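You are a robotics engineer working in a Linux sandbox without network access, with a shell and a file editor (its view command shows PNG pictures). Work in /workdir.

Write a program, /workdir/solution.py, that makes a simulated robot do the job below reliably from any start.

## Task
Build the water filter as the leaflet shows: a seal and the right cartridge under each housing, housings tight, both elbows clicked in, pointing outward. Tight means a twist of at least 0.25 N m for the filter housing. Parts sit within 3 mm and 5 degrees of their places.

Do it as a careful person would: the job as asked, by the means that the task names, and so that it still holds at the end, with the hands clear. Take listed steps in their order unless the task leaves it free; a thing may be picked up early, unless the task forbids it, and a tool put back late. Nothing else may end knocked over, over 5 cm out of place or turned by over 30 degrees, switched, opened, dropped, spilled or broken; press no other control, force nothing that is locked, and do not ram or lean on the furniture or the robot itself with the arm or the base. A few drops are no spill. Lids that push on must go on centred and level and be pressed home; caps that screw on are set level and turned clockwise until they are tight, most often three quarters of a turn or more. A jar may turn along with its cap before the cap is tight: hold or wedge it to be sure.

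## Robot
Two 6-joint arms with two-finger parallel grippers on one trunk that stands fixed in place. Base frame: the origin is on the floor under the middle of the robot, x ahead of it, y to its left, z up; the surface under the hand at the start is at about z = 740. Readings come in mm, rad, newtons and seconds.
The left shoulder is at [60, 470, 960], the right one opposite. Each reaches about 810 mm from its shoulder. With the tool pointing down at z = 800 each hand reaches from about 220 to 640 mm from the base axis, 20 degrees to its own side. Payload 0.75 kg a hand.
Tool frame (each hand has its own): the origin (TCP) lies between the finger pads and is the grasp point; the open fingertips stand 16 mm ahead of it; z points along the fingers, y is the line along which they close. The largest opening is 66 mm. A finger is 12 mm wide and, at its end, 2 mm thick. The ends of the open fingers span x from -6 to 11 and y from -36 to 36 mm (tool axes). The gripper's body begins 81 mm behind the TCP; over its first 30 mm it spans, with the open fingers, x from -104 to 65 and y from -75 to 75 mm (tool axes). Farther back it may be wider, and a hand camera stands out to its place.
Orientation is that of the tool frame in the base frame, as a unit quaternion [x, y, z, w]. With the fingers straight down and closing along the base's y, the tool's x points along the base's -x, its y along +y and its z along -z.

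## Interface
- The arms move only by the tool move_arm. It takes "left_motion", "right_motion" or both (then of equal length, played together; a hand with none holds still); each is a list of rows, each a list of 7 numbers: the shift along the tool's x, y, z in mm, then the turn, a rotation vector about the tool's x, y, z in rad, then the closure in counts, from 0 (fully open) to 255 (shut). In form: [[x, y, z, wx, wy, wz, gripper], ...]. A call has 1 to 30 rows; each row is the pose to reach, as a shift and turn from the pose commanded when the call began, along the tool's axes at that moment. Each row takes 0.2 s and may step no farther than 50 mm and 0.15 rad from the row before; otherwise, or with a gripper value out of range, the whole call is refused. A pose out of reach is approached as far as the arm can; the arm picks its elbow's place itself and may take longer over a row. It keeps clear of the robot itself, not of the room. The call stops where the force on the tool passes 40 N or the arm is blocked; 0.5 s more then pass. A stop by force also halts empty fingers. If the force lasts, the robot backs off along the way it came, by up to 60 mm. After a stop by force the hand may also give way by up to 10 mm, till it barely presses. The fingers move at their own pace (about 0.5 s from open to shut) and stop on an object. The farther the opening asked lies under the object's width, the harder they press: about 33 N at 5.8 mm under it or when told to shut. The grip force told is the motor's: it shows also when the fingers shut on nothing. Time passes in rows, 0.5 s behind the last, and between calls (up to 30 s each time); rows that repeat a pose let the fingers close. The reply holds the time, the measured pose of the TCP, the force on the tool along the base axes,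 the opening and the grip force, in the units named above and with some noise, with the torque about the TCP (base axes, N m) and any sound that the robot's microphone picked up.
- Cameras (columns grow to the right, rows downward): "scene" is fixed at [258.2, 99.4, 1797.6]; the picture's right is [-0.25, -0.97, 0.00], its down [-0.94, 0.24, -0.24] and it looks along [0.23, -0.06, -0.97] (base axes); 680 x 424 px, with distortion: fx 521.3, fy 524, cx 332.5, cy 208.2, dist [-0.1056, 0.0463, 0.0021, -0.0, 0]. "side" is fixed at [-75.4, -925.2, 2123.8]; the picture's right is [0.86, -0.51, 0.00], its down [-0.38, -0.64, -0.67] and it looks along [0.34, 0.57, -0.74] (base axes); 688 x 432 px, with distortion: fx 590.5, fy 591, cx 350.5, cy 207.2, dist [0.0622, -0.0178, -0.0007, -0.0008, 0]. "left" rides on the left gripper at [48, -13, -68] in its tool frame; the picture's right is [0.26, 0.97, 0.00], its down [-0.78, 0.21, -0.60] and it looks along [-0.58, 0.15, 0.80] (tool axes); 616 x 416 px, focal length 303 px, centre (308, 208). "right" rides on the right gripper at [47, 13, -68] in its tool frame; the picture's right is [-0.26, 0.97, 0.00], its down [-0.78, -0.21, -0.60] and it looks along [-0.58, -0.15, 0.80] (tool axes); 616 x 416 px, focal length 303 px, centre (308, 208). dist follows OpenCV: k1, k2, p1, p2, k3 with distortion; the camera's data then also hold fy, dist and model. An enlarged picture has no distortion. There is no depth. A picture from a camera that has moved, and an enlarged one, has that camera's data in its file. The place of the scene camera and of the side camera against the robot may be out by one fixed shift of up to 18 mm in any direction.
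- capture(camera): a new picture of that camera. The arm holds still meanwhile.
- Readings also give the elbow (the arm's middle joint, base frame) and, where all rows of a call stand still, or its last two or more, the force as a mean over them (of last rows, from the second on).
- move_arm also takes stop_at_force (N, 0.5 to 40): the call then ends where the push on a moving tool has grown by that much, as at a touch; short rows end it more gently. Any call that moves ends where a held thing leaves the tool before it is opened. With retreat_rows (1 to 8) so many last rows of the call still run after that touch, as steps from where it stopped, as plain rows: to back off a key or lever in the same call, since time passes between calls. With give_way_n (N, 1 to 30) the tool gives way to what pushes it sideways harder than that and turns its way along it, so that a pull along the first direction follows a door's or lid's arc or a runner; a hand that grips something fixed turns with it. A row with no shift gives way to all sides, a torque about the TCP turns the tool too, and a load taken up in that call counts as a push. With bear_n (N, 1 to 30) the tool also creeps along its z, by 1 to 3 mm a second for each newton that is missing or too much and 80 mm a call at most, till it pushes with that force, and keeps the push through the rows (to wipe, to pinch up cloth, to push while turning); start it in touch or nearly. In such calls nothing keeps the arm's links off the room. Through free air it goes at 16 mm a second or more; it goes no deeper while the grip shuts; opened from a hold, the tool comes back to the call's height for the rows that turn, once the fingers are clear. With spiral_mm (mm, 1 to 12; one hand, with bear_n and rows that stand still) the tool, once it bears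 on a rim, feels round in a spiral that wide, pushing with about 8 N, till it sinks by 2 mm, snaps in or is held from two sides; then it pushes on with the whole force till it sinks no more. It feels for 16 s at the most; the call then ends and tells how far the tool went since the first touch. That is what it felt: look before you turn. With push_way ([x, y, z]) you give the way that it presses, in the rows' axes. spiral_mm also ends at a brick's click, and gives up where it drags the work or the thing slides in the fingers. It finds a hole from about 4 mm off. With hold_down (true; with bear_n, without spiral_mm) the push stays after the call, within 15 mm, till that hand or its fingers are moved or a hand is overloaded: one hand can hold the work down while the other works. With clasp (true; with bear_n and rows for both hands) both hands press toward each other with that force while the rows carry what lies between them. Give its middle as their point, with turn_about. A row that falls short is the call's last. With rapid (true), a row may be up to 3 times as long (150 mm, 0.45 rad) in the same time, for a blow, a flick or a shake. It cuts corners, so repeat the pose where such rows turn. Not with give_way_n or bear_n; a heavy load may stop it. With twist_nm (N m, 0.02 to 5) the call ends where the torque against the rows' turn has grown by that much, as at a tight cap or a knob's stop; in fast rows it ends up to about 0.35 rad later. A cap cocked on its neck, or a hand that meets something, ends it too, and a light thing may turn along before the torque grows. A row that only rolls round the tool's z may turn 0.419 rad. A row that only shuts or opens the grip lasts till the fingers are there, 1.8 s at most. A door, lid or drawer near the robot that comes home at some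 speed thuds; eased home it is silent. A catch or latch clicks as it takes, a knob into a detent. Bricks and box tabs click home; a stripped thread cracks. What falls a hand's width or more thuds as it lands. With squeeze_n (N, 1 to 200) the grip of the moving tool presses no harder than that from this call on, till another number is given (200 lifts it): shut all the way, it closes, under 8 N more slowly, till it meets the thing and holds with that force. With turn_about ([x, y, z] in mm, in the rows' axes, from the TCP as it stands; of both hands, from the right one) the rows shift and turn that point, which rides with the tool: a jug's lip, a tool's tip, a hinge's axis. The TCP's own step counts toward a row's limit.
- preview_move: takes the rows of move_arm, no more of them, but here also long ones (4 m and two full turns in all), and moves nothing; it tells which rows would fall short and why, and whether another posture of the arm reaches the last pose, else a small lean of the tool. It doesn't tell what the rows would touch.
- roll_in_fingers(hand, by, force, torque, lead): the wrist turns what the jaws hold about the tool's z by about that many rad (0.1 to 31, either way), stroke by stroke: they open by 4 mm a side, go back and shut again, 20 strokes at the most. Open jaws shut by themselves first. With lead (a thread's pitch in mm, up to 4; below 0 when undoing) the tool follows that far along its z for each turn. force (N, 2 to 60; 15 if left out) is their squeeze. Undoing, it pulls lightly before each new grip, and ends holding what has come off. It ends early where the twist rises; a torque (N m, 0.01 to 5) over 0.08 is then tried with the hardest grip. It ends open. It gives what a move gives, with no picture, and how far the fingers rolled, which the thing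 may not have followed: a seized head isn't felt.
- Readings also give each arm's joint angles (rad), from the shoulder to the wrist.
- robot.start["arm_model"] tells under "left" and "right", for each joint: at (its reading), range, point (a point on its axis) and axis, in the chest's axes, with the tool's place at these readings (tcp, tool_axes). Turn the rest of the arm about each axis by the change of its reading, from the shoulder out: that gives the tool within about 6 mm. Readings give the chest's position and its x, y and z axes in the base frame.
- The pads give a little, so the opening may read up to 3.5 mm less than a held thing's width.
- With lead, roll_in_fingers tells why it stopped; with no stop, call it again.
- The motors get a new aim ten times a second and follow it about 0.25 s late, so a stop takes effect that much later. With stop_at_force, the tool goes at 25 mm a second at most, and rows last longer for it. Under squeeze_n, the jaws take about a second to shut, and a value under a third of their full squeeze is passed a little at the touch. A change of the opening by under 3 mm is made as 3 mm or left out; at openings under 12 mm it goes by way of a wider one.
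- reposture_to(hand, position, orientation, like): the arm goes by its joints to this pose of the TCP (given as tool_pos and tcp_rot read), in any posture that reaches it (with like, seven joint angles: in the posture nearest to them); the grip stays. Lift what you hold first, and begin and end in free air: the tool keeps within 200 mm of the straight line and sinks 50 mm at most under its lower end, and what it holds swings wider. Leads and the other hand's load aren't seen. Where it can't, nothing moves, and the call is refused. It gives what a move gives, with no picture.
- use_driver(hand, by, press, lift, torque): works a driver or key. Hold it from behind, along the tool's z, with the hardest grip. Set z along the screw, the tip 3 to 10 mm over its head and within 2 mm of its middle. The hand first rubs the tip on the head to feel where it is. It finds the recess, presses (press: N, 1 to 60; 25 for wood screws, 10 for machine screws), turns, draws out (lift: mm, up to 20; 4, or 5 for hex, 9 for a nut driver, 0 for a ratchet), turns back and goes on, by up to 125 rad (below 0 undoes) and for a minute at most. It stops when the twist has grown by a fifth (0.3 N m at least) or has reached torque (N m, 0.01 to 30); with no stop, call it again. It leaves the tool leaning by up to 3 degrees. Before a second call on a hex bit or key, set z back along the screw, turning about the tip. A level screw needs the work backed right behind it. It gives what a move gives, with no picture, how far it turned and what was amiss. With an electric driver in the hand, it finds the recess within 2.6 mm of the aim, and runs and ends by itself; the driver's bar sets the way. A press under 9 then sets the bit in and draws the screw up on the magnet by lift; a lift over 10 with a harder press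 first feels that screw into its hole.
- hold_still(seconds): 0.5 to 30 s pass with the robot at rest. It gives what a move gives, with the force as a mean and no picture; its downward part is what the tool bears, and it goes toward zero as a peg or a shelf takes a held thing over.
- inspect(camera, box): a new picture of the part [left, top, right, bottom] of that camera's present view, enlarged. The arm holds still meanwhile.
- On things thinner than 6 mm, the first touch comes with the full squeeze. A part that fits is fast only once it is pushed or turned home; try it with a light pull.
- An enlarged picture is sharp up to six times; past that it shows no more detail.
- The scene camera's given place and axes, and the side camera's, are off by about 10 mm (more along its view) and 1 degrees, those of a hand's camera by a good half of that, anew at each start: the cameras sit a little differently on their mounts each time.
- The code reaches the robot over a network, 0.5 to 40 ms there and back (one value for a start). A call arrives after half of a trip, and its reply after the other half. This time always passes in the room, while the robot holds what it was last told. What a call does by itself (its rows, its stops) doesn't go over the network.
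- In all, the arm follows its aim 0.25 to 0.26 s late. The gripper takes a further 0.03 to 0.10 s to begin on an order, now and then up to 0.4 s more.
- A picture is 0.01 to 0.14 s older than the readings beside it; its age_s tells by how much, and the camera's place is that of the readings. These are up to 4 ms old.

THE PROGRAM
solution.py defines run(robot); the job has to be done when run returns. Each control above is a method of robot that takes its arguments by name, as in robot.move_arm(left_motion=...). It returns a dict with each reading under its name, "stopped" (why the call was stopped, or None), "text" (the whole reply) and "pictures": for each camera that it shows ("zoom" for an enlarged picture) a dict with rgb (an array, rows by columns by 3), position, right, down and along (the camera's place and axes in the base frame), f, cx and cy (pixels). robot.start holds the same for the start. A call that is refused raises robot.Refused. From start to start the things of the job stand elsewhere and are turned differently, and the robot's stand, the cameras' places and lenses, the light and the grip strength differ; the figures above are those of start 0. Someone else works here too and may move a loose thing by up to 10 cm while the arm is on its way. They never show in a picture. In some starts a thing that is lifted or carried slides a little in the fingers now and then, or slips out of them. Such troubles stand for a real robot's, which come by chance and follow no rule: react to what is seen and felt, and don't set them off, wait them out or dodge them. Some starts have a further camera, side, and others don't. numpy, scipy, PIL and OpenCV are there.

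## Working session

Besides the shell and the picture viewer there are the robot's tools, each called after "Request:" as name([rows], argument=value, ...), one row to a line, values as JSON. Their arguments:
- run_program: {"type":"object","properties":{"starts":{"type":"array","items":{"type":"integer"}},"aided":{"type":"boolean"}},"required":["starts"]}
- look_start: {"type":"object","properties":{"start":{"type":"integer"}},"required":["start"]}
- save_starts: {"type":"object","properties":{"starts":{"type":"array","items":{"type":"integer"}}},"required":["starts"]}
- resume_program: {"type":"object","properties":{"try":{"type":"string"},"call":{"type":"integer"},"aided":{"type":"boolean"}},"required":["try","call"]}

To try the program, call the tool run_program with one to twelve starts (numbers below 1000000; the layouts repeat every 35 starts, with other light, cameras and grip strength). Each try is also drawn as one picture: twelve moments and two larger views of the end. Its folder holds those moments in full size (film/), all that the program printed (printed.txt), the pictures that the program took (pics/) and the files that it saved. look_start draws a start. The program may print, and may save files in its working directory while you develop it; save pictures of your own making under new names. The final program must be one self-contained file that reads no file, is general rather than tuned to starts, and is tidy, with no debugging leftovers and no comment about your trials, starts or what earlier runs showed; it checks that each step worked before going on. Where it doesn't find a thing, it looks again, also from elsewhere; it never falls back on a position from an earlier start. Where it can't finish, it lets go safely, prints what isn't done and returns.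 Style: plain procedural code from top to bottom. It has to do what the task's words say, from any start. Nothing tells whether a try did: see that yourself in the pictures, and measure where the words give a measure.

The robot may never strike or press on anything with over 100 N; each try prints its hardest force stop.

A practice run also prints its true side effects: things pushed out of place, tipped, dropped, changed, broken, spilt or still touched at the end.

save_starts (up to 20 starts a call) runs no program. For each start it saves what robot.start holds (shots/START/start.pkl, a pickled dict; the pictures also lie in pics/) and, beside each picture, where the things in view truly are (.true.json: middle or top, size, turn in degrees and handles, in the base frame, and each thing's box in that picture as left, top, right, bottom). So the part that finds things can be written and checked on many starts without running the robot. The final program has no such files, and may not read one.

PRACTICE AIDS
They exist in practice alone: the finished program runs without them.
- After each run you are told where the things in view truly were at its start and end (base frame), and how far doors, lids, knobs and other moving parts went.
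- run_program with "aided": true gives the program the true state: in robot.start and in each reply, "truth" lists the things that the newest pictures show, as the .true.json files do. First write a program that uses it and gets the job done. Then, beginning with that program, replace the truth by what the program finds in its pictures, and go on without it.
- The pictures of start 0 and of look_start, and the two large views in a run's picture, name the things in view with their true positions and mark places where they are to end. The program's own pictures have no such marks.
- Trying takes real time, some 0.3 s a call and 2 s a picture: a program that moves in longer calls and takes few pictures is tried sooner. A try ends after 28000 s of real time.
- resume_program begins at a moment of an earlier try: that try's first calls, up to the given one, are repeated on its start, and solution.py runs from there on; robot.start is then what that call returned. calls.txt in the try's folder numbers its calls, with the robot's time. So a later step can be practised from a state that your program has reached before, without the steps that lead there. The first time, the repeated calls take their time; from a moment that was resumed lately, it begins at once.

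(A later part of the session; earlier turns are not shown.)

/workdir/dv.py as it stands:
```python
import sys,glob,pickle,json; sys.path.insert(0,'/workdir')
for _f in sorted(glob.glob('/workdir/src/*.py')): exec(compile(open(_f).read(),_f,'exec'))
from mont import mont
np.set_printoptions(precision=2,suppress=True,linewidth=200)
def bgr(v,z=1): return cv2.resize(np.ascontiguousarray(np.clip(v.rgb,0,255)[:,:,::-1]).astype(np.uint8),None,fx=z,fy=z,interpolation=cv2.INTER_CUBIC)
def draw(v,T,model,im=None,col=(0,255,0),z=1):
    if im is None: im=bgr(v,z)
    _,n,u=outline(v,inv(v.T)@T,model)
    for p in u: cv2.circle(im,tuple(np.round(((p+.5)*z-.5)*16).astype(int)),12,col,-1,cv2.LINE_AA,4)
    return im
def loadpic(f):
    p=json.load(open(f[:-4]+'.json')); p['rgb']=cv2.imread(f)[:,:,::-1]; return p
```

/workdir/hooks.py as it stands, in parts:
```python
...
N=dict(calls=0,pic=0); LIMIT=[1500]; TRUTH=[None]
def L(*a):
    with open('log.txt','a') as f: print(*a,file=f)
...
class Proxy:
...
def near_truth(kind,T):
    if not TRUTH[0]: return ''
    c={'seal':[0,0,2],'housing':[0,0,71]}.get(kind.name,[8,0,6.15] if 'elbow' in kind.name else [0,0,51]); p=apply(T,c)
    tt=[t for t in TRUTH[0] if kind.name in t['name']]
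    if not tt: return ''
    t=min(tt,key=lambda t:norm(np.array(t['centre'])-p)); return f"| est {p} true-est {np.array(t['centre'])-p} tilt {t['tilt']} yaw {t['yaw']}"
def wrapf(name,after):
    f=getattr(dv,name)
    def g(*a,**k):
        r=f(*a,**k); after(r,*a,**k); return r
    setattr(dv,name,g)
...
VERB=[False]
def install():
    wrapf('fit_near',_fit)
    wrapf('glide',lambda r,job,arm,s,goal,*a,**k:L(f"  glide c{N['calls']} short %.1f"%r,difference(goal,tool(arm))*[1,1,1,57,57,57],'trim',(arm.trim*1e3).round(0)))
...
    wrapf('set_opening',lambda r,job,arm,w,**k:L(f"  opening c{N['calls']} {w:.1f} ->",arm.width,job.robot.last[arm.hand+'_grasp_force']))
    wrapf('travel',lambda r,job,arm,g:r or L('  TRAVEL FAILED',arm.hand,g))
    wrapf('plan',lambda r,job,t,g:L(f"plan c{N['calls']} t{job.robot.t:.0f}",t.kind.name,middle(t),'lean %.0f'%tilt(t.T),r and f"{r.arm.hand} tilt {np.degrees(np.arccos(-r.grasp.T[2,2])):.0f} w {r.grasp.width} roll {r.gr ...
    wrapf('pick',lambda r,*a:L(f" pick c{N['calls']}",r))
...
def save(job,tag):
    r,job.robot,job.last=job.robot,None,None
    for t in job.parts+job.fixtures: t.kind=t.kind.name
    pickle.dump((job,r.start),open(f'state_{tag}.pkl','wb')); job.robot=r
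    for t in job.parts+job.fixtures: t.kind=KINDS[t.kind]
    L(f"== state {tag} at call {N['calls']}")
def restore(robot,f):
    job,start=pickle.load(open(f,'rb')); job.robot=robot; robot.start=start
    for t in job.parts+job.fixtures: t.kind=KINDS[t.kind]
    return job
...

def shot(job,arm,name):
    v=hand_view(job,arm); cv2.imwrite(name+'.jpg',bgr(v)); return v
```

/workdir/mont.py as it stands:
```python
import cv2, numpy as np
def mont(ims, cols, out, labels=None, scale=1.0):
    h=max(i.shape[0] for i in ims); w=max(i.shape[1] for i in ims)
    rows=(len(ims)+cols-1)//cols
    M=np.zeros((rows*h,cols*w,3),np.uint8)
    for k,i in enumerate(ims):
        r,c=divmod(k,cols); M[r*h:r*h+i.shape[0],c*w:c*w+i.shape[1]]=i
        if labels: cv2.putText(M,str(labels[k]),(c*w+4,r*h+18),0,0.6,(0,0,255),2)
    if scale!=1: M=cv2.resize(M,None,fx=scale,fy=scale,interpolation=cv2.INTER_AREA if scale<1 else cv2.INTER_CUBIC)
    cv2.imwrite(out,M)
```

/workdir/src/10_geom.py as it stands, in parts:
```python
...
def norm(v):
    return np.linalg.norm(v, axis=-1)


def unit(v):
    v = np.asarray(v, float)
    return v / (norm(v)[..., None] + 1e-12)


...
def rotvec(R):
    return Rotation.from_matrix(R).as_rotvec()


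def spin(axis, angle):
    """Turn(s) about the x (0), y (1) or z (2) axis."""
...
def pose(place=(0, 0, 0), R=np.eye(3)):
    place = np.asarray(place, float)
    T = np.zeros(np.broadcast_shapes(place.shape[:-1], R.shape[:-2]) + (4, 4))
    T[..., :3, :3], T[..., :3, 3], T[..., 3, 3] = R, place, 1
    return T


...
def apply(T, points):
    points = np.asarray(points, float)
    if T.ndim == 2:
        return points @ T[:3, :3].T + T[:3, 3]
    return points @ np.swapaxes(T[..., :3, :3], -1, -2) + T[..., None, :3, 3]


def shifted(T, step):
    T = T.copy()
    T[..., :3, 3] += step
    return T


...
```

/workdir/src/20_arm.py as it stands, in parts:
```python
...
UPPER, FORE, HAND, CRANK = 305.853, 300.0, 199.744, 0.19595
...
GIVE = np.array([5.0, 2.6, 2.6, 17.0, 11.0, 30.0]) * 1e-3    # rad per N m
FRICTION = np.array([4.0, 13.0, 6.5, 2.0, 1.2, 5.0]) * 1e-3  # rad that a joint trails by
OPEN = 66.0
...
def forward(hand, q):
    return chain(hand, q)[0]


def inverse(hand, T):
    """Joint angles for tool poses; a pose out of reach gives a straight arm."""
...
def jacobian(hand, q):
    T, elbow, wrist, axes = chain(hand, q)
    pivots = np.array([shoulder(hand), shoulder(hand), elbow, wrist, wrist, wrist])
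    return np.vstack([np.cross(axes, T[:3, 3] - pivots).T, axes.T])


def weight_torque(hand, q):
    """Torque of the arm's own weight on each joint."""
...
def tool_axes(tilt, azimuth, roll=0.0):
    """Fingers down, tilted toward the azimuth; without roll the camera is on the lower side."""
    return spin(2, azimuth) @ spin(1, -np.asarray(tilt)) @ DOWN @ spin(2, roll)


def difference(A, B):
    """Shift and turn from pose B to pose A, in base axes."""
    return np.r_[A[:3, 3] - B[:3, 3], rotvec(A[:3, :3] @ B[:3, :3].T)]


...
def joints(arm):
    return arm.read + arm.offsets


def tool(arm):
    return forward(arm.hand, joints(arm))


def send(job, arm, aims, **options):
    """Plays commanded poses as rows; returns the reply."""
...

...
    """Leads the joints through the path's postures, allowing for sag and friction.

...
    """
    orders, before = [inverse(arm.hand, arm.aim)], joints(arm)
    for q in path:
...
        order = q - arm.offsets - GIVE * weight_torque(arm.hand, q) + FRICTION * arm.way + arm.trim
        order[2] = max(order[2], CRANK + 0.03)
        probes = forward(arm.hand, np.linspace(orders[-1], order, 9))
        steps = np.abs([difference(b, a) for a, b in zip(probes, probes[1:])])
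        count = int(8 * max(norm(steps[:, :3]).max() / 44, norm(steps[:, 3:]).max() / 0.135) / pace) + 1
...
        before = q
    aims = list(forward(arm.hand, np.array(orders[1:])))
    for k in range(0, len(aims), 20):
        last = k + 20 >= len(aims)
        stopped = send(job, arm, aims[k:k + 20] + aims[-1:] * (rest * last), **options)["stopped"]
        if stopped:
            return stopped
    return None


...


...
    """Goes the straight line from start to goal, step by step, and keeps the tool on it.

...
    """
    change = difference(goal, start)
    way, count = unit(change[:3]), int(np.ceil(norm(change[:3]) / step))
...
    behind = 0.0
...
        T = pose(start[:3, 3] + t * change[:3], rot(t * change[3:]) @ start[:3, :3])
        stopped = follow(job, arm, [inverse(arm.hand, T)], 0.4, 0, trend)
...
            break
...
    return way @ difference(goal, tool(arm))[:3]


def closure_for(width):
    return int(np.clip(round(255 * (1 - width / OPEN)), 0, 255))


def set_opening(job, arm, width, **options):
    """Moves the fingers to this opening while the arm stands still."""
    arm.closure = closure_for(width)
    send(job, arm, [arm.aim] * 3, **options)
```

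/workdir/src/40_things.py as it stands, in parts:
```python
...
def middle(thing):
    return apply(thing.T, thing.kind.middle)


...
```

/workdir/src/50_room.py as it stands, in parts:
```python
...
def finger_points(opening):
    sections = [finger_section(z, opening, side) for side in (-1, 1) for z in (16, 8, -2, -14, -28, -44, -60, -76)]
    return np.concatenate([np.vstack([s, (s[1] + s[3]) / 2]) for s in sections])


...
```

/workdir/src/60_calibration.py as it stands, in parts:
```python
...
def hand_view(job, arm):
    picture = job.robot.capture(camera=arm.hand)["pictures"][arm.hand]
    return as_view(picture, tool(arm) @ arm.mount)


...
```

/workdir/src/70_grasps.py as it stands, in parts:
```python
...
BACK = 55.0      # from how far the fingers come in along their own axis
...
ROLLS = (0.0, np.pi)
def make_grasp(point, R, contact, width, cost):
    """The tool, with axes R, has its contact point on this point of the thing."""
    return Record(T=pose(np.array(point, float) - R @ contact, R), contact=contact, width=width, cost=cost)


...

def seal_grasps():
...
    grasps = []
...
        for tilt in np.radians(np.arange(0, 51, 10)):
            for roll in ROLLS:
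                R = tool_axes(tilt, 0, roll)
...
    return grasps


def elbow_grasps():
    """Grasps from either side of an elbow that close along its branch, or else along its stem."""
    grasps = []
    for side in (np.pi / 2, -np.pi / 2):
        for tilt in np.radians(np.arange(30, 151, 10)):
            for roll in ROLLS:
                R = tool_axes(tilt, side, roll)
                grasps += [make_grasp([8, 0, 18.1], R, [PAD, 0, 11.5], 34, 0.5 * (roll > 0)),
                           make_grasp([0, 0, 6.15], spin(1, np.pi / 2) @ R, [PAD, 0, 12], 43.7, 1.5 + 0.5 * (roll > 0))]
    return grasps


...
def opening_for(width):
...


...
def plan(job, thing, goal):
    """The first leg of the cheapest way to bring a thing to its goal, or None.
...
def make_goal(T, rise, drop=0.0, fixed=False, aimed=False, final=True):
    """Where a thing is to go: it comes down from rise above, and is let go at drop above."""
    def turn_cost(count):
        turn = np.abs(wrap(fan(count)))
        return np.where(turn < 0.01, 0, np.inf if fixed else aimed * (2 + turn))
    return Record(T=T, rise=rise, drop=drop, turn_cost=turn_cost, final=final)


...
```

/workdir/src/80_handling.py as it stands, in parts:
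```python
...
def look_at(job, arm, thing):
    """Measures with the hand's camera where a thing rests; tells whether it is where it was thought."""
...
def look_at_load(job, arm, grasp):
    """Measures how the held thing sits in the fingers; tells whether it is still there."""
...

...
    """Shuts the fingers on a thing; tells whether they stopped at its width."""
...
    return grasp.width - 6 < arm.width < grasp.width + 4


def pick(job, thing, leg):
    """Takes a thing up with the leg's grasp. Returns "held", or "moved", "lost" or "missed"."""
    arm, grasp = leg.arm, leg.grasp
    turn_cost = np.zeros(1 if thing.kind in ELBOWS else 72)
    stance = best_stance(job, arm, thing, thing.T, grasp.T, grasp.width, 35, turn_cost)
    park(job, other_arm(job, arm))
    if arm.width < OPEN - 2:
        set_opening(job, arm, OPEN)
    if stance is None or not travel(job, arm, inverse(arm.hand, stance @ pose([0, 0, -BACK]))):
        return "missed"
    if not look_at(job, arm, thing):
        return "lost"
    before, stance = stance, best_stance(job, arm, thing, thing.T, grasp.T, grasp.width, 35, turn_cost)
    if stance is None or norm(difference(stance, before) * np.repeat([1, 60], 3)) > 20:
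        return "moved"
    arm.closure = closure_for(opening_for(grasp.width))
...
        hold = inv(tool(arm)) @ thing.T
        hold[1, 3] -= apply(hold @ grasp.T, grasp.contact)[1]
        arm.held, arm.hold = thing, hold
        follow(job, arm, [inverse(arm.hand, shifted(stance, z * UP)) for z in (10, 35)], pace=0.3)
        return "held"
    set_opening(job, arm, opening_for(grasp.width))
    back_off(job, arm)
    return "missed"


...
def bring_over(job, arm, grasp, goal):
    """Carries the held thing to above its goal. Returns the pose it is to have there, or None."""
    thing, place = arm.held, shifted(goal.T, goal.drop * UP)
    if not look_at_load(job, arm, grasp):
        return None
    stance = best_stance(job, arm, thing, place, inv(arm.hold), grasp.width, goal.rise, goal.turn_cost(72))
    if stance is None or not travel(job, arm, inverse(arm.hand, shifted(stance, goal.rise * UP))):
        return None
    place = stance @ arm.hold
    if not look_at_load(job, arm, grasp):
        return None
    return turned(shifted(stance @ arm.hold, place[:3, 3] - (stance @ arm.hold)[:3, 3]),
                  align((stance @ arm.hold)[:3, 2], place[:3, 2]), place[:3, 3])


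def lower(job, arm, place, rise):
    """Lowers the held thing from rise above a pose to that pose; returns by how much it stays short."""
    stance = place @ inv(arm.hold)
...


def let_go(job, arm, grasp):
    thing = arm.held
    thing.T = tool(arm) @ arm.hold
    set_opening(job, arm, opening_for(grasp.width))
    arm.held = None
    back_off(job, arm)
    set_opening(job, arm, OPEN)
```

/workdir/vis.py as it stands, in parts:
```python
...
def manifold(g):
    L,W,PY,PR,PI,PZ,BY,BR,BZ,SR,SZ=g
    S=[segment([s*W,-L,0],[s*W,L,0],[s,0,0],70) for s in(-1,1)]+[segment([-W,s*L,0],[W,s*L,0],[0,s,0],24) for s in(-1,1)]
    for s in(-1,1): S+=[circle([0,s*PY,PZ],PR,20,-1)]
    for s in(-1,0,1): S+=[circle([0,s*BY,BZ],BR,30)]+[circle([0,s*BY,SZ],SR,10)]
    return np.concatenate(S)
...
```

```bash
cd /workdir && cat runs/015_start0/log.txt
```

```text
right [0, 0, 60] [ 0.83  0.84  0.83  0.09  1.14 -0.24]
   0 0 0 lat [2.  1.6 1.2 1.3 1.3 0.5 0.2] z [ 0.4 -0.4  0.8 -0.2  0.4 -0.5  0.3] rot [0.1 0.2 0.4]
   0.4 0 0 lat [0.3 0.6 0.5 0.6 0.5 1.1 1. ] z [-0.3 -0.4 -0.   0.7 -0.4 -0.6  0.5] rot [0.2 0.2 0.3]
   0.7 0 0 lat [1.2 0.6 0.9 0.7 0.7 1.7 1.1] z [-0.9 -0.5  0.5  1.9  1.9 -2.7 -0.1] rot [0.4 0.2 0.4]
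   0.4 1 0 lat [1.3 0.8 0.4 0.2 0.7 0.5 0.7] z [ 0.7 -0.7  0.4 -0.  -0.1  1.  -0.6] rot [0.3 0.3 0.2]
   0.7 1 0 lat [1.4 0.7 2.9 0.1 1.9 1.7 2.9] z [-0.8  2.2  4.8 -1.7 -3.6 -1.  -0.3] rot [0.5 0.5 0.5]
   0.4 2 0 lat [1.9 1.  1.3 1.1 0.6 0.6 0.2] z [-1.4  1.1  2.3 -0.7  0.3 -1.   0.7] rot [0.2 0.1 0.2]
   0.7 2 0 lat [1.2 1.7 1.3 1.5 0.6 1.3 0.8] z [-0.4  1.6  0.5 -0.5  1.  -1.  -1.1] rot [0.3 0.2 0.2]
   0.5 1 2 lat [0.7 0.2 1.7 1.4 0.6 0.7 2.3] z [-0.3  0.3  1.2  0.8 -1.5  1.3 -1.1] rot [0.2 0.4 0.2]
right [0, -148, 60] [ 0.61  0.36  1.76  0.34  0.45 -0.51]
   0 0 0 lat [1.7 1.6 1.7 0.8 0.7 1.3 1.4] z [1.7 2.  2.4 1.8 1.3 0.8 1.4] rot [0.1 0.2 0.2]
   0.4 0 0 lat [1.2 1.4 1.1 0.5 1.5 0.8 0.5] z [2.9 1.6 0.7 0.1 0.3 0.  0.5] rot [0.5 0.4 0.3]
   0.7 0 0 lat [0.9 1.6 0.3 0.7 0.7 0.6 1.2] z [ 1.7  2.3 -0.5 -0.3 -0.4 -0.3  0.3] rot [0.4 0.4 0.2]
   0.4 1 0 lat [1.6 0.9 0.4 0.9 0.6 0.3 0.6] z [ 2.   1.6  0.6  1.3 -0.1 -0.4  0.1] rot [0.4 0.3 0.3]
   0.7 1 0 lat [1.8 1.6 0.4 0.6 0.4 0.5 0.9] z [ 1.6  1.2  0.2  0.4 -0.3 -1.   1. ] rot [0.3 0.3 0.2]
   0.4 2 0 lat [0.2 0.6 1.2 0.7 1.  2.4 1. ] z [ 1.1  1.7  1.5 -0.  -1.2 -0.1  0.8] rot [0.2 0.5 0.4]
   0.7 2 0 lat [1.  0.2 0.5 1.5 1.3 0.9 0.5] z [ 1.4  0.5  0.7 -0.2  1.3 -1.  -0.6] rot [0.5 0.3 0.1]
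   0.5 1 2 lat [0.9 0.5 0.8 0.5 0.2 0.7 0.3] z [ 1.2  1.3  1.   1.2  0.7  0.2 -0.7] rot [0.2 0.2 0.3]
right [130, -250, 60] [ 0.33  0.51  1.55  0.39  0.43 -0.55]
   0 0 0 lat [1.5 1.5 2.2 0.3 1.7 1.7 0.7] z [-0.8 -3.3  2.  -0.1  2.4  0.7  0.4] rot [0.3 0.5 0.4]
   0.4 0 0 lat [0.9 1.9 1.9 0.8 0.4 0.4 0.3] z [-2.7  2.3  4.3  1.3 -0.4  0.7  0.3] rot [0.4 0.3 0.1]
   0.7 0 0 lat [1.2 1.2 0.3 0.9 0.4 0.8 1.1] z [ 2.4  1.2  0.8 -1.3 -0.4 -0.2  0.8] rot [0.2 0.2 0.3]
   0.4 1 0 lat [2.2 1.2 0.3 0.4 0.7 0.9 1. ] z [ 1.8  1.   0.7  1.   0.4 -0.2 -0.2] rot [0.1 0.2 0.3]
   0.7 1 0 lat [2.6 2.3 2.5 1.3 0.6 3.9 1.6] z [ 2.3  3.6  2.6  1.6 -0.5 -3.4 -1.7] rot [0.4 0.5 0.7]
   0.4 2 0 lat [0.7 1.2 0.9 1.2 1.5 2.1 1.4] z [ 1.4  1.7  1.4 -0.6 -0.4 -2.6  2.2] rot [0.1 0.5 0.3]
   0.7 2 0 lat [1.7 1.7 1.2 2.1 1.1 1.2 2.1] z [ 0.1  2.2  1.  -0.3  1.3 -1.5 -1. ] rot [0.1 0.3 0.6]
   0.5 1 2 lat [1.8 0.6 2.  0.7 0.4 0.4 0. ] z [ 1.9  1.4  0.1  0.8 -0.2 -0.5  0.5] rot [0.3 0.3 0.3]
right [-150, -400, 0] [ 0.23 -0.05  2.47  0.07  0.55 -0.29]
   0 0 0 lat [2.3 2.4 3.1 3.8 3.1 1.6 4.1] z [2.9 2.8 3.2 3.6 2.4 2.9 2.9] rot [0.6 0.6 0.7]
   0.4 0 0 lat [0.4 2.8 2.6 0.  0.3 0.7 1. ] z [ 1.1  2.4  2.   1.4  1.   0.4 -0. ] rot [0.4 0.3 0.2]
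   0.7 0 0 lat [3.1 1.3 0.4 0.3 1.1 1.3 1.2] z [ 3.   1.1  0.4 -0.3  0.3 -0.4  0.9] rot [0.4 0.1 0.3]
   0.4 1 0 lat [3.7 2.4 0.6 0.9 0.3 0.3 0.4] z [ 1.6  2.3  1.3  1.2  0.8 -0.1  0.6] rot [0.4 0.4 0.3]
   0.7 1 0 lat [2.9 1.6 0.7 0.3 0.7 0.8 1.1] z [ 2.5  1.5  0.7 -0.2  0.3  0.9 -0.1] rot [0.3 0.4 0.1]
   0.4 2 0 lat [3.4 2.1 1.5 1.  0.4 1.2 0.3] z [ 3.   2.1  1.2  0.5 -0.1  0.1  0.9] rot [0.5 0.4 0.3]
   0.7 2 0 lat [1.2 4.3 2.3 0.1 0.8 0.8 1. ] z [ 2.4  1.8  1.1  0.3 -0.5  1.1 -0.4] rot [0.3 0.3 0.4]
   0.5 1 2 lat [3.8 2.6 1.3 1.  0.4 0.4 0.9] z [ 3.3  2.   1.5  0.3  0.8 -0.6 -0.3] rot [0.2 0.2 0.3]
left [0, 85, 130] [ 0.81  0.33  1.64 -0.44  0.45  0.59]
   0 0 0 lat [1.  0.3 0.4 0.5 0.9 1.2 0.6] z [2.5 2.7 3.5 2.4 2.  3.3 2.8] rot [0.4 0.5 0.4]
   0.4 0 0 lat [2.  1.4 1.2 2.  2.1 1.1 1.2] z [ 2.8  1.5  1.1  0.7  0.   0.6 -0.4] rot [0.6 0.2 0.1]
   0.7 0 0 lat [0.8 0.8 0.3 0.6 0.7 1.  0.7] z [ 1.5  0.5  1.1  0.6 -0.3  1.2 -0.3] rot [0.3 0.2 0.2]
   0.4 1 0 lat [1.5 0.7 0.4 0.6 0.8 1.1 1.3] z [ 3.   2.1  0.3  0.8 -0.2  0.4  0.1] rot [0.3 0.4 0.3]
   0.7 1 0 lat [0.5 0.2 0.5 0.3 0.8 0.6 0.4] z [ 2.3  1.3  1.1 -0.5 -0.9  0.4 -0.1] rot [0.2 0.2 0.1]
   0.4 2 0 lat [0.7 0.3 0.5 1.5 0.2 2.1 0.5] z [ 3.2  1.5  1.5  1.6 -1.2  0.7  0.5] rot [0.2 0.5 0.2]
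   0.7 2 0 lat [0.4 0.6 1.  1.3 1.7 2.2 4.2] z [ 3.4  1.3 -0.1  0.1 -0.7  0.7 -0.6] rot [0.4 0.4 0.4]
   0.5 1 2 lat [0.5 0.3 1.  0.1 0.3 0.5 0.1] z [ 1.9  1.3  1.4  0.9  0.1  1.  -0.5] rot [0.1 0.2 0.1]
left [0, 148, 40] [ 0.67  0.57  1.36 -0.04  1.05  0.24]
   0 0 0 lat [0.8 0.7 1.  0.2 0.8 1.9 1. ] z [2.1 1.5 1.7 2.2 1.9 2.3 1.8] rot [0.2 0.6 0.5]
   0.4 0 0 lat [0.7 0.7 1.  1.3 1.  1.  0.9] z [ 0.7  1.6  0.5  0.  -0.6  0.1  0.8] rot [0.2 0.2 0.2]
   0.7 0 0 lat [1.  0.5 0.4 0.4 1.1 1.2 0.8] z [ 1.2  1.3  0.2 -0.1 -0.2  0.2  1. ] rot [0.2 0.2 0.3]
   0.4 1 0 lat [0.7 1.6 0.9 0.8 0.5 0.9 0.5] z [ 2.2  0.6  0.2  0.9  0.6 -0.1  0.4] rot [0.1 0.4 0.4]
   0.7 1 0 lat [0.2 0.5 0.5 0.9 1.1 0.9 0.4] z [ 2.6  0.2 -0.1  1.  -0.9  0.3 -0.4] rot [0.2 0.2 0.2]
   0.4 2 0 lat [1.2 0.8 1.1 0.9 0.6 0.2 0.9] z [ 0.8  1.   0.7  0.5 -0.  -0.1  1.4] rot [0.3 0.2 0.5]
   0.7 2 0 lat [1.  0.6 0.9 1.7 0.7 0.9 0.4] z [ 1.6  0.2 -0.1  2.2 -0.1 -1.  -0.7] rot [0.1 0.3 0.2]
   0.5 1 2 lat [1.  0.3 0.6 1.7 0.6 0.7 0.6] z [ 2.6  1.1  0.   0.3  1.3 -1.4  0.4] rot [0.3 0.2 0.2]
(0, 0, 0) lat rms [1.66 1.5  1.82 1.7  1.63 1.44 1.85] z rms [1.93 2.33 2.44 2.1  1.88 2.09 1.91]
(0.4, 0, 0) lat rms [1.09 1.65 1.55 1.06 1.16 0.89 0.87] z rms [2.05 1.76 2.01 0.89 0.54 0.48 0.47]
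(0.7, 0, 0) lat rms [1.57 1.06 0.51 0.6  0.81 1.15 1.04] z rms [1.9  1.32 0.64 1.   0.85 1.23 0.66]
(0.4, 1, 0) lat rms [2.06 1.38 0.55 0.68 0.61 0.72 0.8 ] z rms [2.01 1.53 0.69 0.99 0.44 0.47 0.41]
(0.7, 1, 0) lat rms [1.88 1.37 1.63 0.72 1.05 1.83 1.49] z rms [2.13 1.94 2.3  1.06 1.57 1.57 0.84]
(0.4, 2, 0) lat rms [1.71 1.15 1.12 1.08 0.84 1.65 0.84] z rms [2.04 1.56 1.5  0.8  0.71 1.17 1.22]
(0.7, 2, 0) lat rms [1.16 2.03 1.31 1.52 1.11 1.29 2.01] z rms [1.93 1.44 0.71 0.93 0.91 1.08 0.78]
(0.5, 1, 2) lat rms [1.84 1.13 1.33 1.04 0.45 0.57 1.05] z rms [2.09 1.33 1.07 0.79 0.93 0.96 0.66]
```

```bash
cd /workdir && python - <<'E'
s=open('src/20_arm.py').read()
s=s.replace("FRICTION = np.array([3.6, 8.5, 6.5, 1.5, 1.2, 4.5]) * 1e-3  #","FRICTION = np.array([4.0, 13.0, 6.5, 2.0, 1.2, 5.0]) * 1e-3  #")
a=s.index("def follow("); b=s.index("def closure_for")
s=s[:a]+'''def follow(job, arm, path, pace=1.0, rest=1, trend=np.zeros(6), **options):
    """Leads the joints through the path's postures, allowing for sag and friction.

    A joint with a clear trend is taken to go that way. Returns why the move was stopped, or None.
    """
    orders, before = [inverse(arm.hand, arm.aim)], joints(arm)
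    for q in path:
        change = np.where(np.abs(trend) > 0.002, trend, q - before)
        arm.way = np.where(np.abs(change) > 0.0008, np.sign(change), arm.way)
        order = q - arm.offsets - GIVE * weight_torque(arm.hand, q) + FRICTION * arm.way + arm.trim
        order[2] = max(order[2], CRANK + 0.03)
        probes = forward(arm.hand, np.linspace(orders[-1], order, 9))
        steps = np.abs([difference(b, a) for a, b in zip(probes, probes[1:])])
        count = int(8 * max(norm(steps[:, :3]).max() / 44, norm(steps[:, 3:]).max() / 0.135) / pace) + 1
        orders += list(np.linspace(orders[-1], order, max(count, 1 + (len(path) == 1)) + 1)[1:])
        before = q
    aims = list(forward(arm.hand, np.array(orders[1:])))
    for k in range(0, len(aims), 20):
        last = k + 20 >= len(aims)
        stopped = send(job, arm, aims[k:k + 20] + aims[-1:] * (rest * last), **options)["stopped"]
        if stopped:
            return stopped
    return None


def correct(arm, error):
    """Folds a share of the tool's error (shift and turn) into the arm's trim."""
    weight = np.repeat([1.0, 150.0], 3)
    J = jacobian(arm.hand, joints(arm)) * weight[:, None]
    step = np.linalg.solve(J.T @ J + 15.0 ** 2 * np.eye(6), J.T @ (error * weight * np.repeat([0.4, 0.25], 3)))
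    arm.trim = np.clip(arm.trim + step, -0.04, 0.04)


def glide(job, arm, start, goal, step=8.0, stall=5.0, tolerance=None):
    """Goes the straight line from start to goal, step by step, and keeps the tool on it.

    It ends early where the tool stays behind by stall mm: it has met something. With a tolerance,
    it lingers at the goal till the tool is that near to the line. Returns how far it is short of the goal.
    """
    change = difference(goal, start)
    way, count = unit(change[:3]), int(np.ceil(norm(change[:3]) / step))
    trend = (inverse(arm.hand, goal) - inverse(arm.hand, start)) * 8 / norm(change[:3])
    behind = 0.0
    for k in range(count + 6):
        t = min(k / count, 1)
        T = pose(start[:3, 3] + t * change[:3], rot(t * change[3:]) @ start[:3, :3])
        stopped = follow(job, arm, [inverse(arm.hand, T)], 0.4, 0, trend * (t < 1 or k == count or trend ** 2 > 6e-5))
        error = difference(T, tool(arm))
        ahead = way @ error[:3]
        behind = 0.5 * behind + ahead * (k > 1)
        if stopped or behind > stall or t == 1 and (tolerance is None or norm(error[:3] - ahead * way) < tolerance):
            break
        correct(arm, error)
    return way @ difference(goal, tool(arm))[:3]


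'''+s[b:]
s=s.replace("trend * (t < 1 or k == count or trend ** 2 > 6e-5))","trend)")
s=s.replace("""        t = min(k / count, 1)
""","""        t = min(k / count, 1)
        trend = trend * ((k <= count) | (np.arange(6) == 1))
""")
open('src/20_arm.py','w').write(s)

s=open('src/70_grasps.py').read()
a=s.index("def seal_grasps"); b=s.index("def elbow_grasps")
s=s[:a]+'''def seal_grasps():
    """Grasps by a seal's wall, with the lowest corner of the fingertips a little under its middle."""
    grasps = []
    for depth, cost in ((3.2, 0.0), (1.7, 2.0)):
        for tilt in np.radians(np.arange(0, 51, 10)):
            for roll in ROLLS:
                R = tool_axes(tilt, 0, roll)
                share = min(tilt / 0.6, 1)
                corner, lift = [PAD + 5 * np.cos(roll) * share, 0, 16], 5 * np.sin(tilt) * (1 - share)
                grasps += [make_grasp([0, side * 26.3, 2 - depth + lift], R, corner, 4.0,
                                      cost + 0.5 * (roll > 0) + 4 * tilt ** 2 / depth) for side in (-1, 1)]
    return grasps


'''+s[b:]
s=s.replace("return np.minimum(OPEN, width + 14)","return np.minimum(OPEN, width + np.where(width < 10, 9, 14))")
open('src/70_grasps.py','w').write(s)

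s=open('src/80_handling.py').read()
a=s.index("def close_on"); b=s.index("def pick(")
s=s[:a]+'''def close_on(job, arm, grasp):
    """Shuts the fingers on a thing; tells whether they stopped at its width."""
    set_opening(job, arm, 0)
    return grasp.width - 6 < arm.width < grasp.width + 4


'''+s[b:]
s=s.replace("""    start = stance @ pose([0, 0, -0.6 * BACK])
    settle(job, arm, start, 1.2, 3)
    if glide(job, arm, start, stance, 8) < 3 and close_on(job, arm, thing, grasp):""","""    if glide(job, arm, stance @ pose([0, 0, -0.8 * BACK]), stance, tolerance=1.5) < 3 and close_on(job, arm, grasp):""")
s=s.replace("""    place = place @ pose(R=spin(2, -rotvec((inv(place) @ stance @ arm.hold)[:3, :3])[2] * (thing.kind in ELBOWS) * 0))
""","")
s=s.replace("""    start = shifted(stance, rise * UP)
    settle(job, arm, start)
    return glide(job, arm, start, stance, 6)""","""    return glide(job, arm, shifted(stance, rise * UP), stance, 7, tolerance=0.7)""")
open('src/80_handling.py','w').write(s)
s=open('hooks.py').read()
s=s.replace("""    wrapf('settle',lambda r,job,arm,goal,*a,**k:L(f"  settle c{N['calls']}",r,difference(goal,tool(arm))*[1,1,1,57,57,57]))\n""","")
s=s.replace("""wrapf('correct',lambda r,arm,goal:VERB[0] and L("      err",difference(goal,tool(arm))*[1,1,1,57,57,57],arm.way))""","""wrapf('correct',lambda r,arm,e:VERB[0] and L("      err",e*[1,1,1,57,57,57],arm.way))""")
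s+='''
def shot(job,arm,name):
    v=hand_view(job,arm); cv2.imwrite(name+'.jpg',bgr(v)); return v
'''
open('hooks.py','w').write(s)
E
cat > solution.py <<'E'
import sys; sys.path.insert(0,'/workdir')
import hooks,dv
hooks.install()
from hooks import *
from dv import *
def move(job,thing,goal):
    for k in range(4):
        leg=plan(job,thing,goal)
        if pick(job,thing,leg)!='held': continue
        place=bring_over(job,leg.arm,leg.grasp,leg.goal)
        assert place is not None
        lower(job,leg.arm,place,leg.goal.rise); shot(job,leg.arm,f"low{N['calls']}"); L('  at release',near_truth(thing.kind,tool(leg.arm)@leg.arm.hold))
        let_go(job,leg.arm,leg.grasp); thing.T=shifted(place,-leg.goal.drop*UP)
        look_at(job,leg.arm,thing)
        if leg.goal.final: return
def run(robot):
    LIMIT[0]=400; robot=Proxy(robot); job=restore(robot,'/workdir/runs/012_start0/state_cal.pkl'); M=job.manifold.T
    seals=[p for p in job.parts if p.kind is SEAL]
    for t,y,dx in zip(seals,(85,0,-85),(0,1.5,3)):
        move(job,t,make_goal(M@pose([dx,y,0]),35,14.5))
    save(job,'seals')
    for k,y in list(zip(CARTRIDGES,(85,0,-85)))[::-1]:
        move(job,[p for p in job.parts if p.kind is k][0],make_goal(M@pose([0,y,12]),42))
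    save(job,'cart')
E
cat > sh.py <<'E'
# usage: python sh.py RUNDIR glob cols scale -> v/m.jpg
import sys,glob,cv2,os
from mont import mont
d=sys.argv[1]; fs=[f for g in sys.argv[2].split(',') for f in sorted(glob.glob(f'runs/{d}*/{g}'))]
mont([cv2.imread(f) for f in fs],int(sys.argv[3]),'/workdir/v/m.jpg',[os.path.basename(f)[:-4] for f in fs],float(sys.argv[4]))
E
```

```text
(no output)
```

Request:
resume_program(try="012_start0", call=37, aided=true)

```text
start 0: the program crashed; ended at 158 s after 44 calls; force stops 0; side effects: filter seal2 is still touched; picture: runs/016_start0/film.png
truly, at the start (base frame, mm): seal ring middle [608.0, -218.0, 760.0], turned -101.0 degrees; sediment cartridge middle [345.0, 411.0, 791.0], turned 98.0 degrees; seal ring middle [590.0, -307.0, 760.0], turned -101.0 degrees; carbon cartridge middle [299.0, 122.0, 791.0], turned 134.0 degrees; seal ring middle [661.0, -274.0, 760.0], turned -101.0 degrees; softener cartridge middle [462.0, 309.0, 791.0], turned 166.0 degrees; filter housing middle [585.0, 73.0, 769.0], turned 110.0 degrees; filter housing middle [566.0, 261.0, 811.0], turned -72.0 degrees; filter housing middle [584.0, 397.0, 769.0], turned -106.0 degrees; red elbow middle [475.0, -287.0, 749.0], turned -68.0 degrees; blue elbow middle [454.0, -206.0, 750.0], turned 124.0 degrees; parts board middle [625.0, -300.0, 750.0], turned -101.0 degrees; leaflet middle [754.0, 63.0, 873.0], turned -88.0 degrees
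truly, at the end (base frame, mm): seal ring middle [481.0, 85.0, 782.0], turned -45.0 degrees; sediment cartridge middle [345.0, 411.0, 791.0], turned 98.0 degrees; seal ring middle [590.0, -307.0, 760.0], turned -101.0 degrees; carbon cartridge middle [299.0, 122.0, 791.0], turned 134.0 degrees; seal ring middle [662.0, -275.0, 795.0], turned -105.0 degrees; softener cartridge middle [462.0, 309.0, 791.0], turned 166.0 degrees; filter housing middle [585.0, 73.0, 769.0], turned 110.0 degrees; filter housing middle [566.0, 261.0, 811.0], turned -72.0 degrees; filter housing middle [584.0, 397.0, 769.0], turned -106.0 degrees; red elbow middle [475.0, -287.0, 749.0], turned -68.0 degrees; blue elbow middle [454.0, -206.0, 750.0], turned 124.0 degrees; parts board middle [625.0, -300.0, 750.0], turned -101.0 degrees; leaflet middle [754.0, 63.0, 873.0], turned -88.0 degrees
Traceback (most recent call last):
  File "solution.py", line 20, in run
    move(job,t,make_goal(M@pose([dx,y,0]),35,14.5))
    ~~~~^^^^^^^^^^^^^^^^^^^^^^^^^^^^^^^^^^^^^^^^^^^
  File "solution.py", line 11, in move
    assert place is not None
           ^^^^^^^^^^^^^^^^^
AssertionError
```

```bash
cd /workdir && cat runs/016_start0/log.txt; tail -5 runs/016_start0/printed.txt; python sh.py 016 'fit*.jpg,low*.jpg' 4 0.6
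```

```text
plan c0 t0 seal [ 605.98 -216.08  758.86] lean 0 right tilt 40 w 4.0 roll False cost 4.4 to [478.57  86.15 780.  ] final True
  fit1 c3 seal share 0.99 n 127 moved [ 0.99 -1.93  2.46] [-0.  -0.1 -0. ] lean 0.0 | est [ 606.97 -218.01  761.32] true-est [ 1.03  0.01 -1.32] tilt 0 yaw -101.0
  glide c10 short 0.3 [ 0.32 -0.19 -0.03  0.06 -0.1   0.06] trim [ -1.   2. -10.   2.   4.  -4.]
  opening c11 0.0 -> 3.9 33.6
 pick c12 held
  fit2 c13 seal share 1.00 n 85 moved [0.45 0.34 1.39] [ 1.8 -0.8 -0.6] lean 1.9 | est [ 608.22 -217.41  796.13] true-est [ 0.78 -0.59 -2.13] tilt 2 yaw -100.0
  fit3 c15 seal share 0.97 n 84 moved [ 0.11  0.35 -0.18] [ 0.6  0.5 -0.2] lean 0.9 | est [478.61  88.79 831.06] true-est [ 0.39 -1.79 -0.06] tilt 1 yaw -46.0
  glide c25 short -0.2 [ 0.22 -0.31  0.16  0.06 -0.07 -0.08] trim [-1. -0. -6. -1.  7. -2.]
  at release | est [478.29  86.43 796.34] true-est [ 0.71 -1.43 -0.34] tilt 1 yaw -46.0
  opening c27 13.0 -> 12.7 0.0
  opening c29 66.0 -> 65.8 0.0
  fit4 c30 seal share 0.37 n 41 moved [ 2.83  1.91 -0.88] [ 0. -0. -0.] lean 0.0 | est [481.4   88.06 781.13] true-est [-0.4  -3.06  0.87] tilt 0 yaw -45.0
plan c30 t142 seal [ 658.88 -271.81  758.39] lean 0 right tilt 20 w 4.0 roll False cost 2.8 to [480.02   1.14 780.  ] final True
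  fit5 c32 seal share 0.99 n 125 moved [ 1.27 -1.9   3.27] [-0.  -0.1 -0. ] lean 0.0 | est [ 660.15 -273.71  761.66] true-est [ 0.85 -0.29 -1.66] tilt 0 yaw -101.0
  glide c41 short -0.7 [-0.47  1.11  0.54  0.01  0.08 -0.33] trim [-1.  1. -6.  3.  2. -1.]
  opening c42 0.0 -> 3.4 32.6
 pick c43 held
  fit6 c44 seal share 1.00 n 76 moved [ 2.44 -0.78  1.73] [ 2.  -0.6 -0.7] lean 2.0 | est [ 660.87 -274.72  796.79] true-est [ 1.13 -0.28 -1.79] tilt 3 yaw -105.0
    ~~~~^^^^^^^^^^^^^^^^^^^^^^^^^^^^^^^^^^^^^^^^^^^
  File "solution.py", line 11, in move
    assert place is not None
           ^^^^^^^^^^^^^^^^^
AssertionError
```

View /workdir/v/m.jpg

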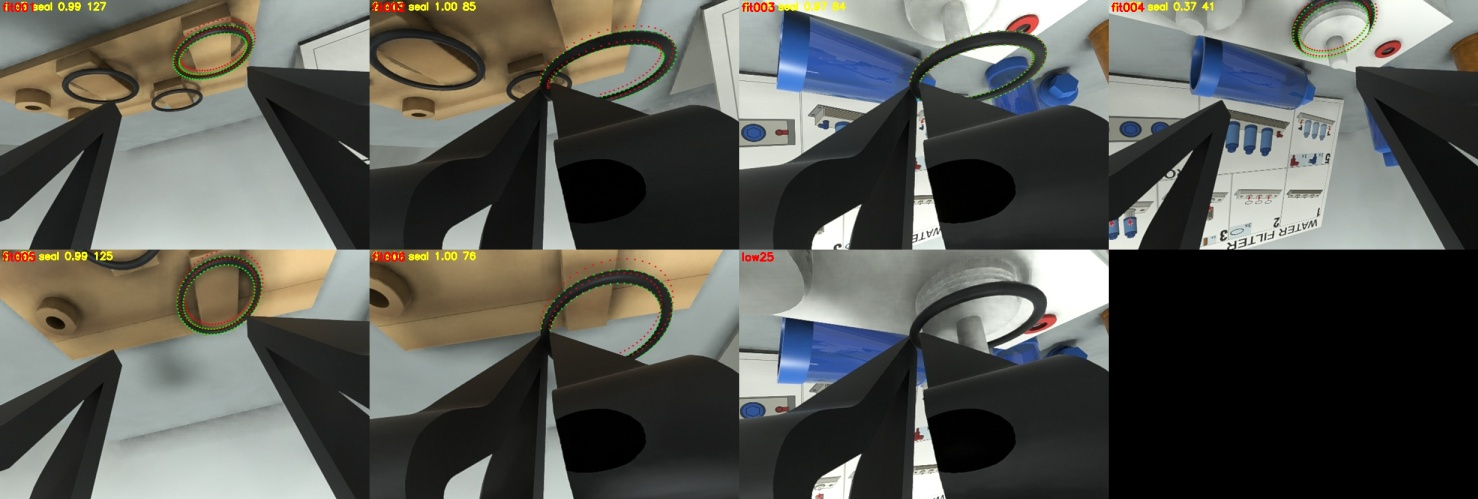

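```bash
cd /workdir && python - <<'E'
s=open('src/80_handling.py').read()
s=s.replace("""    thing, place = arm.held, shifted(goal.T, goal.drop * UP)
    if not look_at_load(job, arm, grasp):
        return None
""","""    thing = arm.held
    if not look_at_load(job, arm, grasp):
        return None
    drop = goal.drop
    if thing.kind is SEAL:
        drop = (BOSS if goal.final else 0) + 1 - apply(inv(arm.hold), finger_points(arm.width))[:, 2].min()
    place = shifted(goal.T, drop * UP)
""")
open('src/80_handling.py','w').write(s)
s=open('solution.py').read()
s=s.replace("thing.T=shifted(place,-leg.goal.drop*UP)","thing.T=place.copy(); thing.T[2,3]=leg.goal.T[2,3]")
open('solution.py','w').write(s)
E
```

```text
(no output)
```

Request:
resume_program(try="012_start0", call=37, aided=true)

```text
start 0: the program ran to its end; ended at 291 s after 160 calls; force stops 0; side effects: none; picture: runs/017_start0/film.png
truly, at the start (base frame, mm): seal ring middle [608.0, -218.0, 760.0], turned -101.0 degrees; sediment cartridge middle [345.0, 411.0, 791.0], turned 98.0 degrees; seal ring middle [590.0, -307.0, 760.0], turned -101.0 degrees; carbon cartridge middle [299.0, 122.0, 791.0], turned 134.0 degrees; seal ring middle [661.0, -274.0, 760.0], turned -101.0 degrees; softener cartridge middle [462.0, 309.0, 791.0], turned 166.0 degrees; filter housing middle [585.0, 73.0, 769.0], turned 110.0 degrees; filter housing middle [566.0, 261.0, 811.0], turned -72.0 degrees; filter housing middle [584.0, 397.0, 769.0], turned -106.0 degrees; red elbow middle [475.0, -287.0, 749.0], turned -68.0 degrees; blue elbow middle [454.0, -206.0, 750.0], turned 124.0 degrees; parts board middle [625.0, -300.0, 750.0], turned -101.0 degrees; leaflet middle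 [754.0, 63.0, 873.0], turned -88.0 degrees
truly, at the end (base frame, mm): seal ring middle [480.0, 85.0, 782.0], turned -46.0 degrees; sediment cartridge middle [479.0, 86.0, 843.0], turned 115.0 degrees; seal ring middle [480.0, -85.0, 782.0], turned -55.0 degrees; carbon cartridge middle [479.0, 1.0, 843.0], turned 177.0 degrees; seal ring middle [480.0, 0.0, 782.0], turned -62.0 degrees; softener cartridge middle [480.0, -85.0, 843.0], turned -149.0 degrees; filter housing middle [585.0, 73.0, 769.0], turned 110.0 degrees; filter housing middle [566.0, 261.0, 811.0], turned -72.0 degrees; filter housing middle [584.0, 397.0, 769.0], turned -106.0 degrees; red elbow middle [475.0, -287.0, 749.0], turned -68.0 degrees; blue elbow middle [454.0, -206.0, 750.0], turned 124.0 degrees; leaflet middle [754.0, 63.0, 873.0], turned -88.0 degrees
```

```bash
cd /workdir && cat runs/017_start0/log.txt | grep -v opening | tail -n +10; tail -5 runs/017_start0/printed.txt; python sh.py 017 'fit00[89].jpg,fit01*.jpg,fit02*.jpg' 5 0.5
```

```text
plan c26 t138 seal [ 658.88 -271.81  758.39] lean 0 right tilt 20 w 4.0 roll False cost 2.8 to [480.02   1.14 780.  ] final True
  fit5 c28 seal share 1.00 n 125 moved [ 1.17 -2.16  3.29] [ 0.  -0.1 -0. ] lean 0.0 | est [ 660.04 -273.97  761.68] true-est [ 0.96 -0.03 -1.68] tilt 0 yaw -101.0
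  glide c35 short 0.4 [ 0.87 -0.16 -0.07  0.13 -0.18  0.01] trim [-2.  1. -6.  1.  3. -4.]
 pick c37 held
  fit6 c38 seal share 1.00 n 78 moved [ 1.13 -0.59  1.46] [ 1.7 -0.6 -0.6] lean 1.9 | est [ 661.22 -274.99  795.14] true-est [ 0.78 -1.01 -2.14] tilt 2 yaw -102.0
  fit7 c40 seal share 1.00 n 78 moved [-0.02  0.03 -0.13] [ 0.1  0.3 -0. ] lean 0.4 | est [475.82   3.53 831.87] true-est [ 1.18 -1.53 -0.87] tilt 1 yaw -62.0
  glide c46 short 0.9 [ 0.18 -0.36 -0.87 -0.17 -0.09 -0.01] trim [ 1. -1.  3. -3. -1. -0.]
  at release | est [479.81   1.55 797.87] true-est [ 0.19 -0.55 -0.87] tilt 1 yaw -62.0
  fit8 c51 seal share 0.60 n 75 moved [-0.41  0.3  -0.22] [-0.1 -0.  -0. ] lean 0.1 | est [479.61   1.44 781.78] true-est [ 0.39 -1.44  0.22] tilt 0 yaw -62.0
plan c51 t166 seal [ 588.9  -304.01  758.45] lean 0 right tilt 10 w 4.0 roll False cost 1.8 to [481.47 -83.86 780.  ] final True
  fit9 c53 seal share 0.95 n 121 moved [ 0.85 -1.88  2.98] [-0.  0.  0.] lean 0.0 | est [ 589.75 -305.89  761.42] true-est [ 0.25 -1.11 -1.42] tilt 0 yaw -101.0
  glide c60 short 0.3 [ 0.29  0.45 -0.24 -0.02 -0.19  0.08] trim [-2. -0. -5. -4.  1.  2.]
 pick c62 held
  fit10 c63 seal share 1.00 n 67 moved [ 1.   -0.7   0.72] [0.  0.1 0.2] lean 0.4 | est [ 591.33 -306.74  794.97] true-est [ 0.67 -1.26 -1.97] tilt 1 yaw -99.0
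  fit11 c65 seal share 1.00 n 67 moved [ 0.2  -0.11 -0.24] [-0.1 -0.4  0. ] lean 0.5 | est [479.23 -83.32 831.15] true-est [ 0.77 -0.68 -0.15] tilt 1 yaw -55.0
  glide c71 short 0.6 [-0.65 -0.22 -0.56 -0.29  0.27 -0.  ] trim [-1. -1. -3. -3.  1.  3.]
  at release | est [482.19 -83.56 797.5 ] true-est [ 0.81 -1.44 -0.5 ] tilt 0 yaw -55.0
  fit12 c76 seal share 0.63 n 81 moved [-2.45 -0.36  0.38] [ 0. -0. -0.] lean 0.0 | est [479.03 -84.21 782.38] true-est [ 0.97 -0.79 -0.38] tilt 0 yaw -55.0
== state seals at call 76
plan c76 t192 softener cartridge [461.2  310.17 791.01] lean 0 left tilt 40 w 41 roll False cost 0.9 to [478.47 -83.85 792.  ] final True
  fit13 c81 softener cartridge share 0.77 n 106 moved [-0.12 -4.35 -0.58] [-0.1  0.   1.4] lean 0.3 | est [461.09 305.81 790.42] true-est [0.91 3.19 0.58] tilt 0 yaw 166.0
  glide c88 short 1.1 [-0.87 -0.49 -0.85 -0.    0.27 -0.11] trim [ 2. -2. -5.  2. -1.  0.]
 pick c90 held
  fit14 c91 softener cartridge share 0.87 n 90 moved [0.24 1.23 1.45] [-1.1  0.1  0. ] lean 1.1 | est [461.01 307.28 827.38] true-est [ 0.99  1.72 -0.38] tilt 1 yaw 166.0
  fit15 c94 softener cartridge share 0.78 n 83 moved [-0.11  0.12  0.58] [1.6 1.8 0.3] lean 2.6 | est [474.74 -83.31 882.43] true-est [ 0.26  0.31 -0.43] tilt 1 yaw -152.0
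  glide c100 short 13.4 [  0.14   0.88 -13.42   0.32   0.15   0.02] trim [ -1. -20.  -8.   1.   5.   2.]
  at release | est [478.42 -84.92 856.41] true-est [ 0.58  0.92 -0.41] tilt 2 yaw -151.0
  fit16 c105 softener cartridge share 0.83 n 104 moved [ 2.24 -2.51 -1.51] [ 0.1  0.  -2.5] lean 0.1 | est [480.72 -86.37 841.49] true-est [-0.72  1.37  1.51] tilt 0 yaw -149.0
plan c105 t231 carbon cartridge [297.51 122.68 791.31] lean 0 left tilt 20 w 41 roll False cost 0.2 to [478.52   1.15 792.  ] final True
  fit17 c107 carbon cartridge share 0.78 n 112 moved [ 0.18 -1.46 -2.45] [ 0.1 -0.1 -0.1] lean 0.1 | est [297.68 121.22 788.86] true-est [1.32 0.78 2.14] tilt 0 yaw 134.0
  glide c114 short 0.1 [-0.04 -0.87  0.26 -0.13 -0.01 -0.18] trim [-1. -5. -4.  0.  2. -2.]
 pick c116 held
  fit18 c117 carbon cartridge share 0.77 n 80 moved [ 0.06 -0.12  1.89] [ 0.3 -0.3 -0.2] lean 0.2 | est [296.76 122.48 826.99] true-est [1.24 0.52 0.01] tilt 0 yaw 133.0
  fit19 c119 carbon cartridge share 0.75 n 79 moved [-0.1   0.05 -0.06] [ 0.1  0.1 -0.1] lean 0.8 | est [477.49   1.68 877.65] true-est [0.51 0.32 0.35] tilt 1 yaw 178.0
  glide c128 short -0.4 [ 0.11 -0.09  0.38  0.01  0.15  0.06] trim [ 1. -6.  0.  0. -2.  1.]
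  at release | est [478.5    1.23 842.62] true-est [ 0.5  -0.23  0.38] tilt 0 yaw 178.0
  fit20 c133 carbon cartridge share 0.68 n 89 moved [ 0.48 -0.84 -1.8 ] [0.  0.1 1.6] lean 0.1 | est [479.    0.3 841.2] true-est [-0.   0.7  1.8] tilt 0 yaw 177.0
plan c133 t260 sediment cartridge [343.9  413.53 790.77] lean 0 left tilt 10 w 41 roll False cost 0.1 to [478.57  86.15 792.  ] final True
  fit21 c135 sediment cartridge share 0.79 n 121 moved [ 1.27 -2.28 -0.88] [0.3 0.1 2.2] lean 0.5 | est [345.17 411.25 789.89] true-est [-0.17 -0.25  1.11] tilt 0 yaw 98.0
  glide c142 short -0.6 [-0.13 -0.09  0.61  0.1  -0.18 -0.04] trim [ 0. -4. -2.  6. -1. -5.]
 pick c144 held
  fit22 c145 sediment cartridge share 0.74 n 87 moved [ 0.17 -0.25  1.24] [-0.8 -0.4 -0. ] lean 0.7 | est [346.2  411.09 828.14] true-est [-0.2  -0.09 -0.14] tilt 1 yaw 98.0
  fit23 c147 sediment cartridge share 0.73 n 85 moved [ 0.05 -0.04 -0.21] [0.1 0.2 0.1] lean 0.5 | est [478.    84.41 883.02] true-est [-0.   -0.41 -0.02] tilt 1 yaw 115.0
  glide c155 short 0.6 [-0.05 -0.44 -0.61  0.06  0.06 -0.19] trim [ 1. -4.  2. -1. -4.  1.]
  at release | est [478.64  86.55 843.6 ] true-est [ 0.36 -0.55  0.4 ] tilt 0 yaw 115.0
  fit24 c160 sediment cartridge share 0.67 n 102 moved [-0.33  0.42 -0.46] [-0.2 -0.1  2.1] lean 0.2 | est [478.23  86.57 842.54] true-est [ 0.77 -0.57  0.46] tilt 0 yaw 115.0
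== state cart at call 160
```

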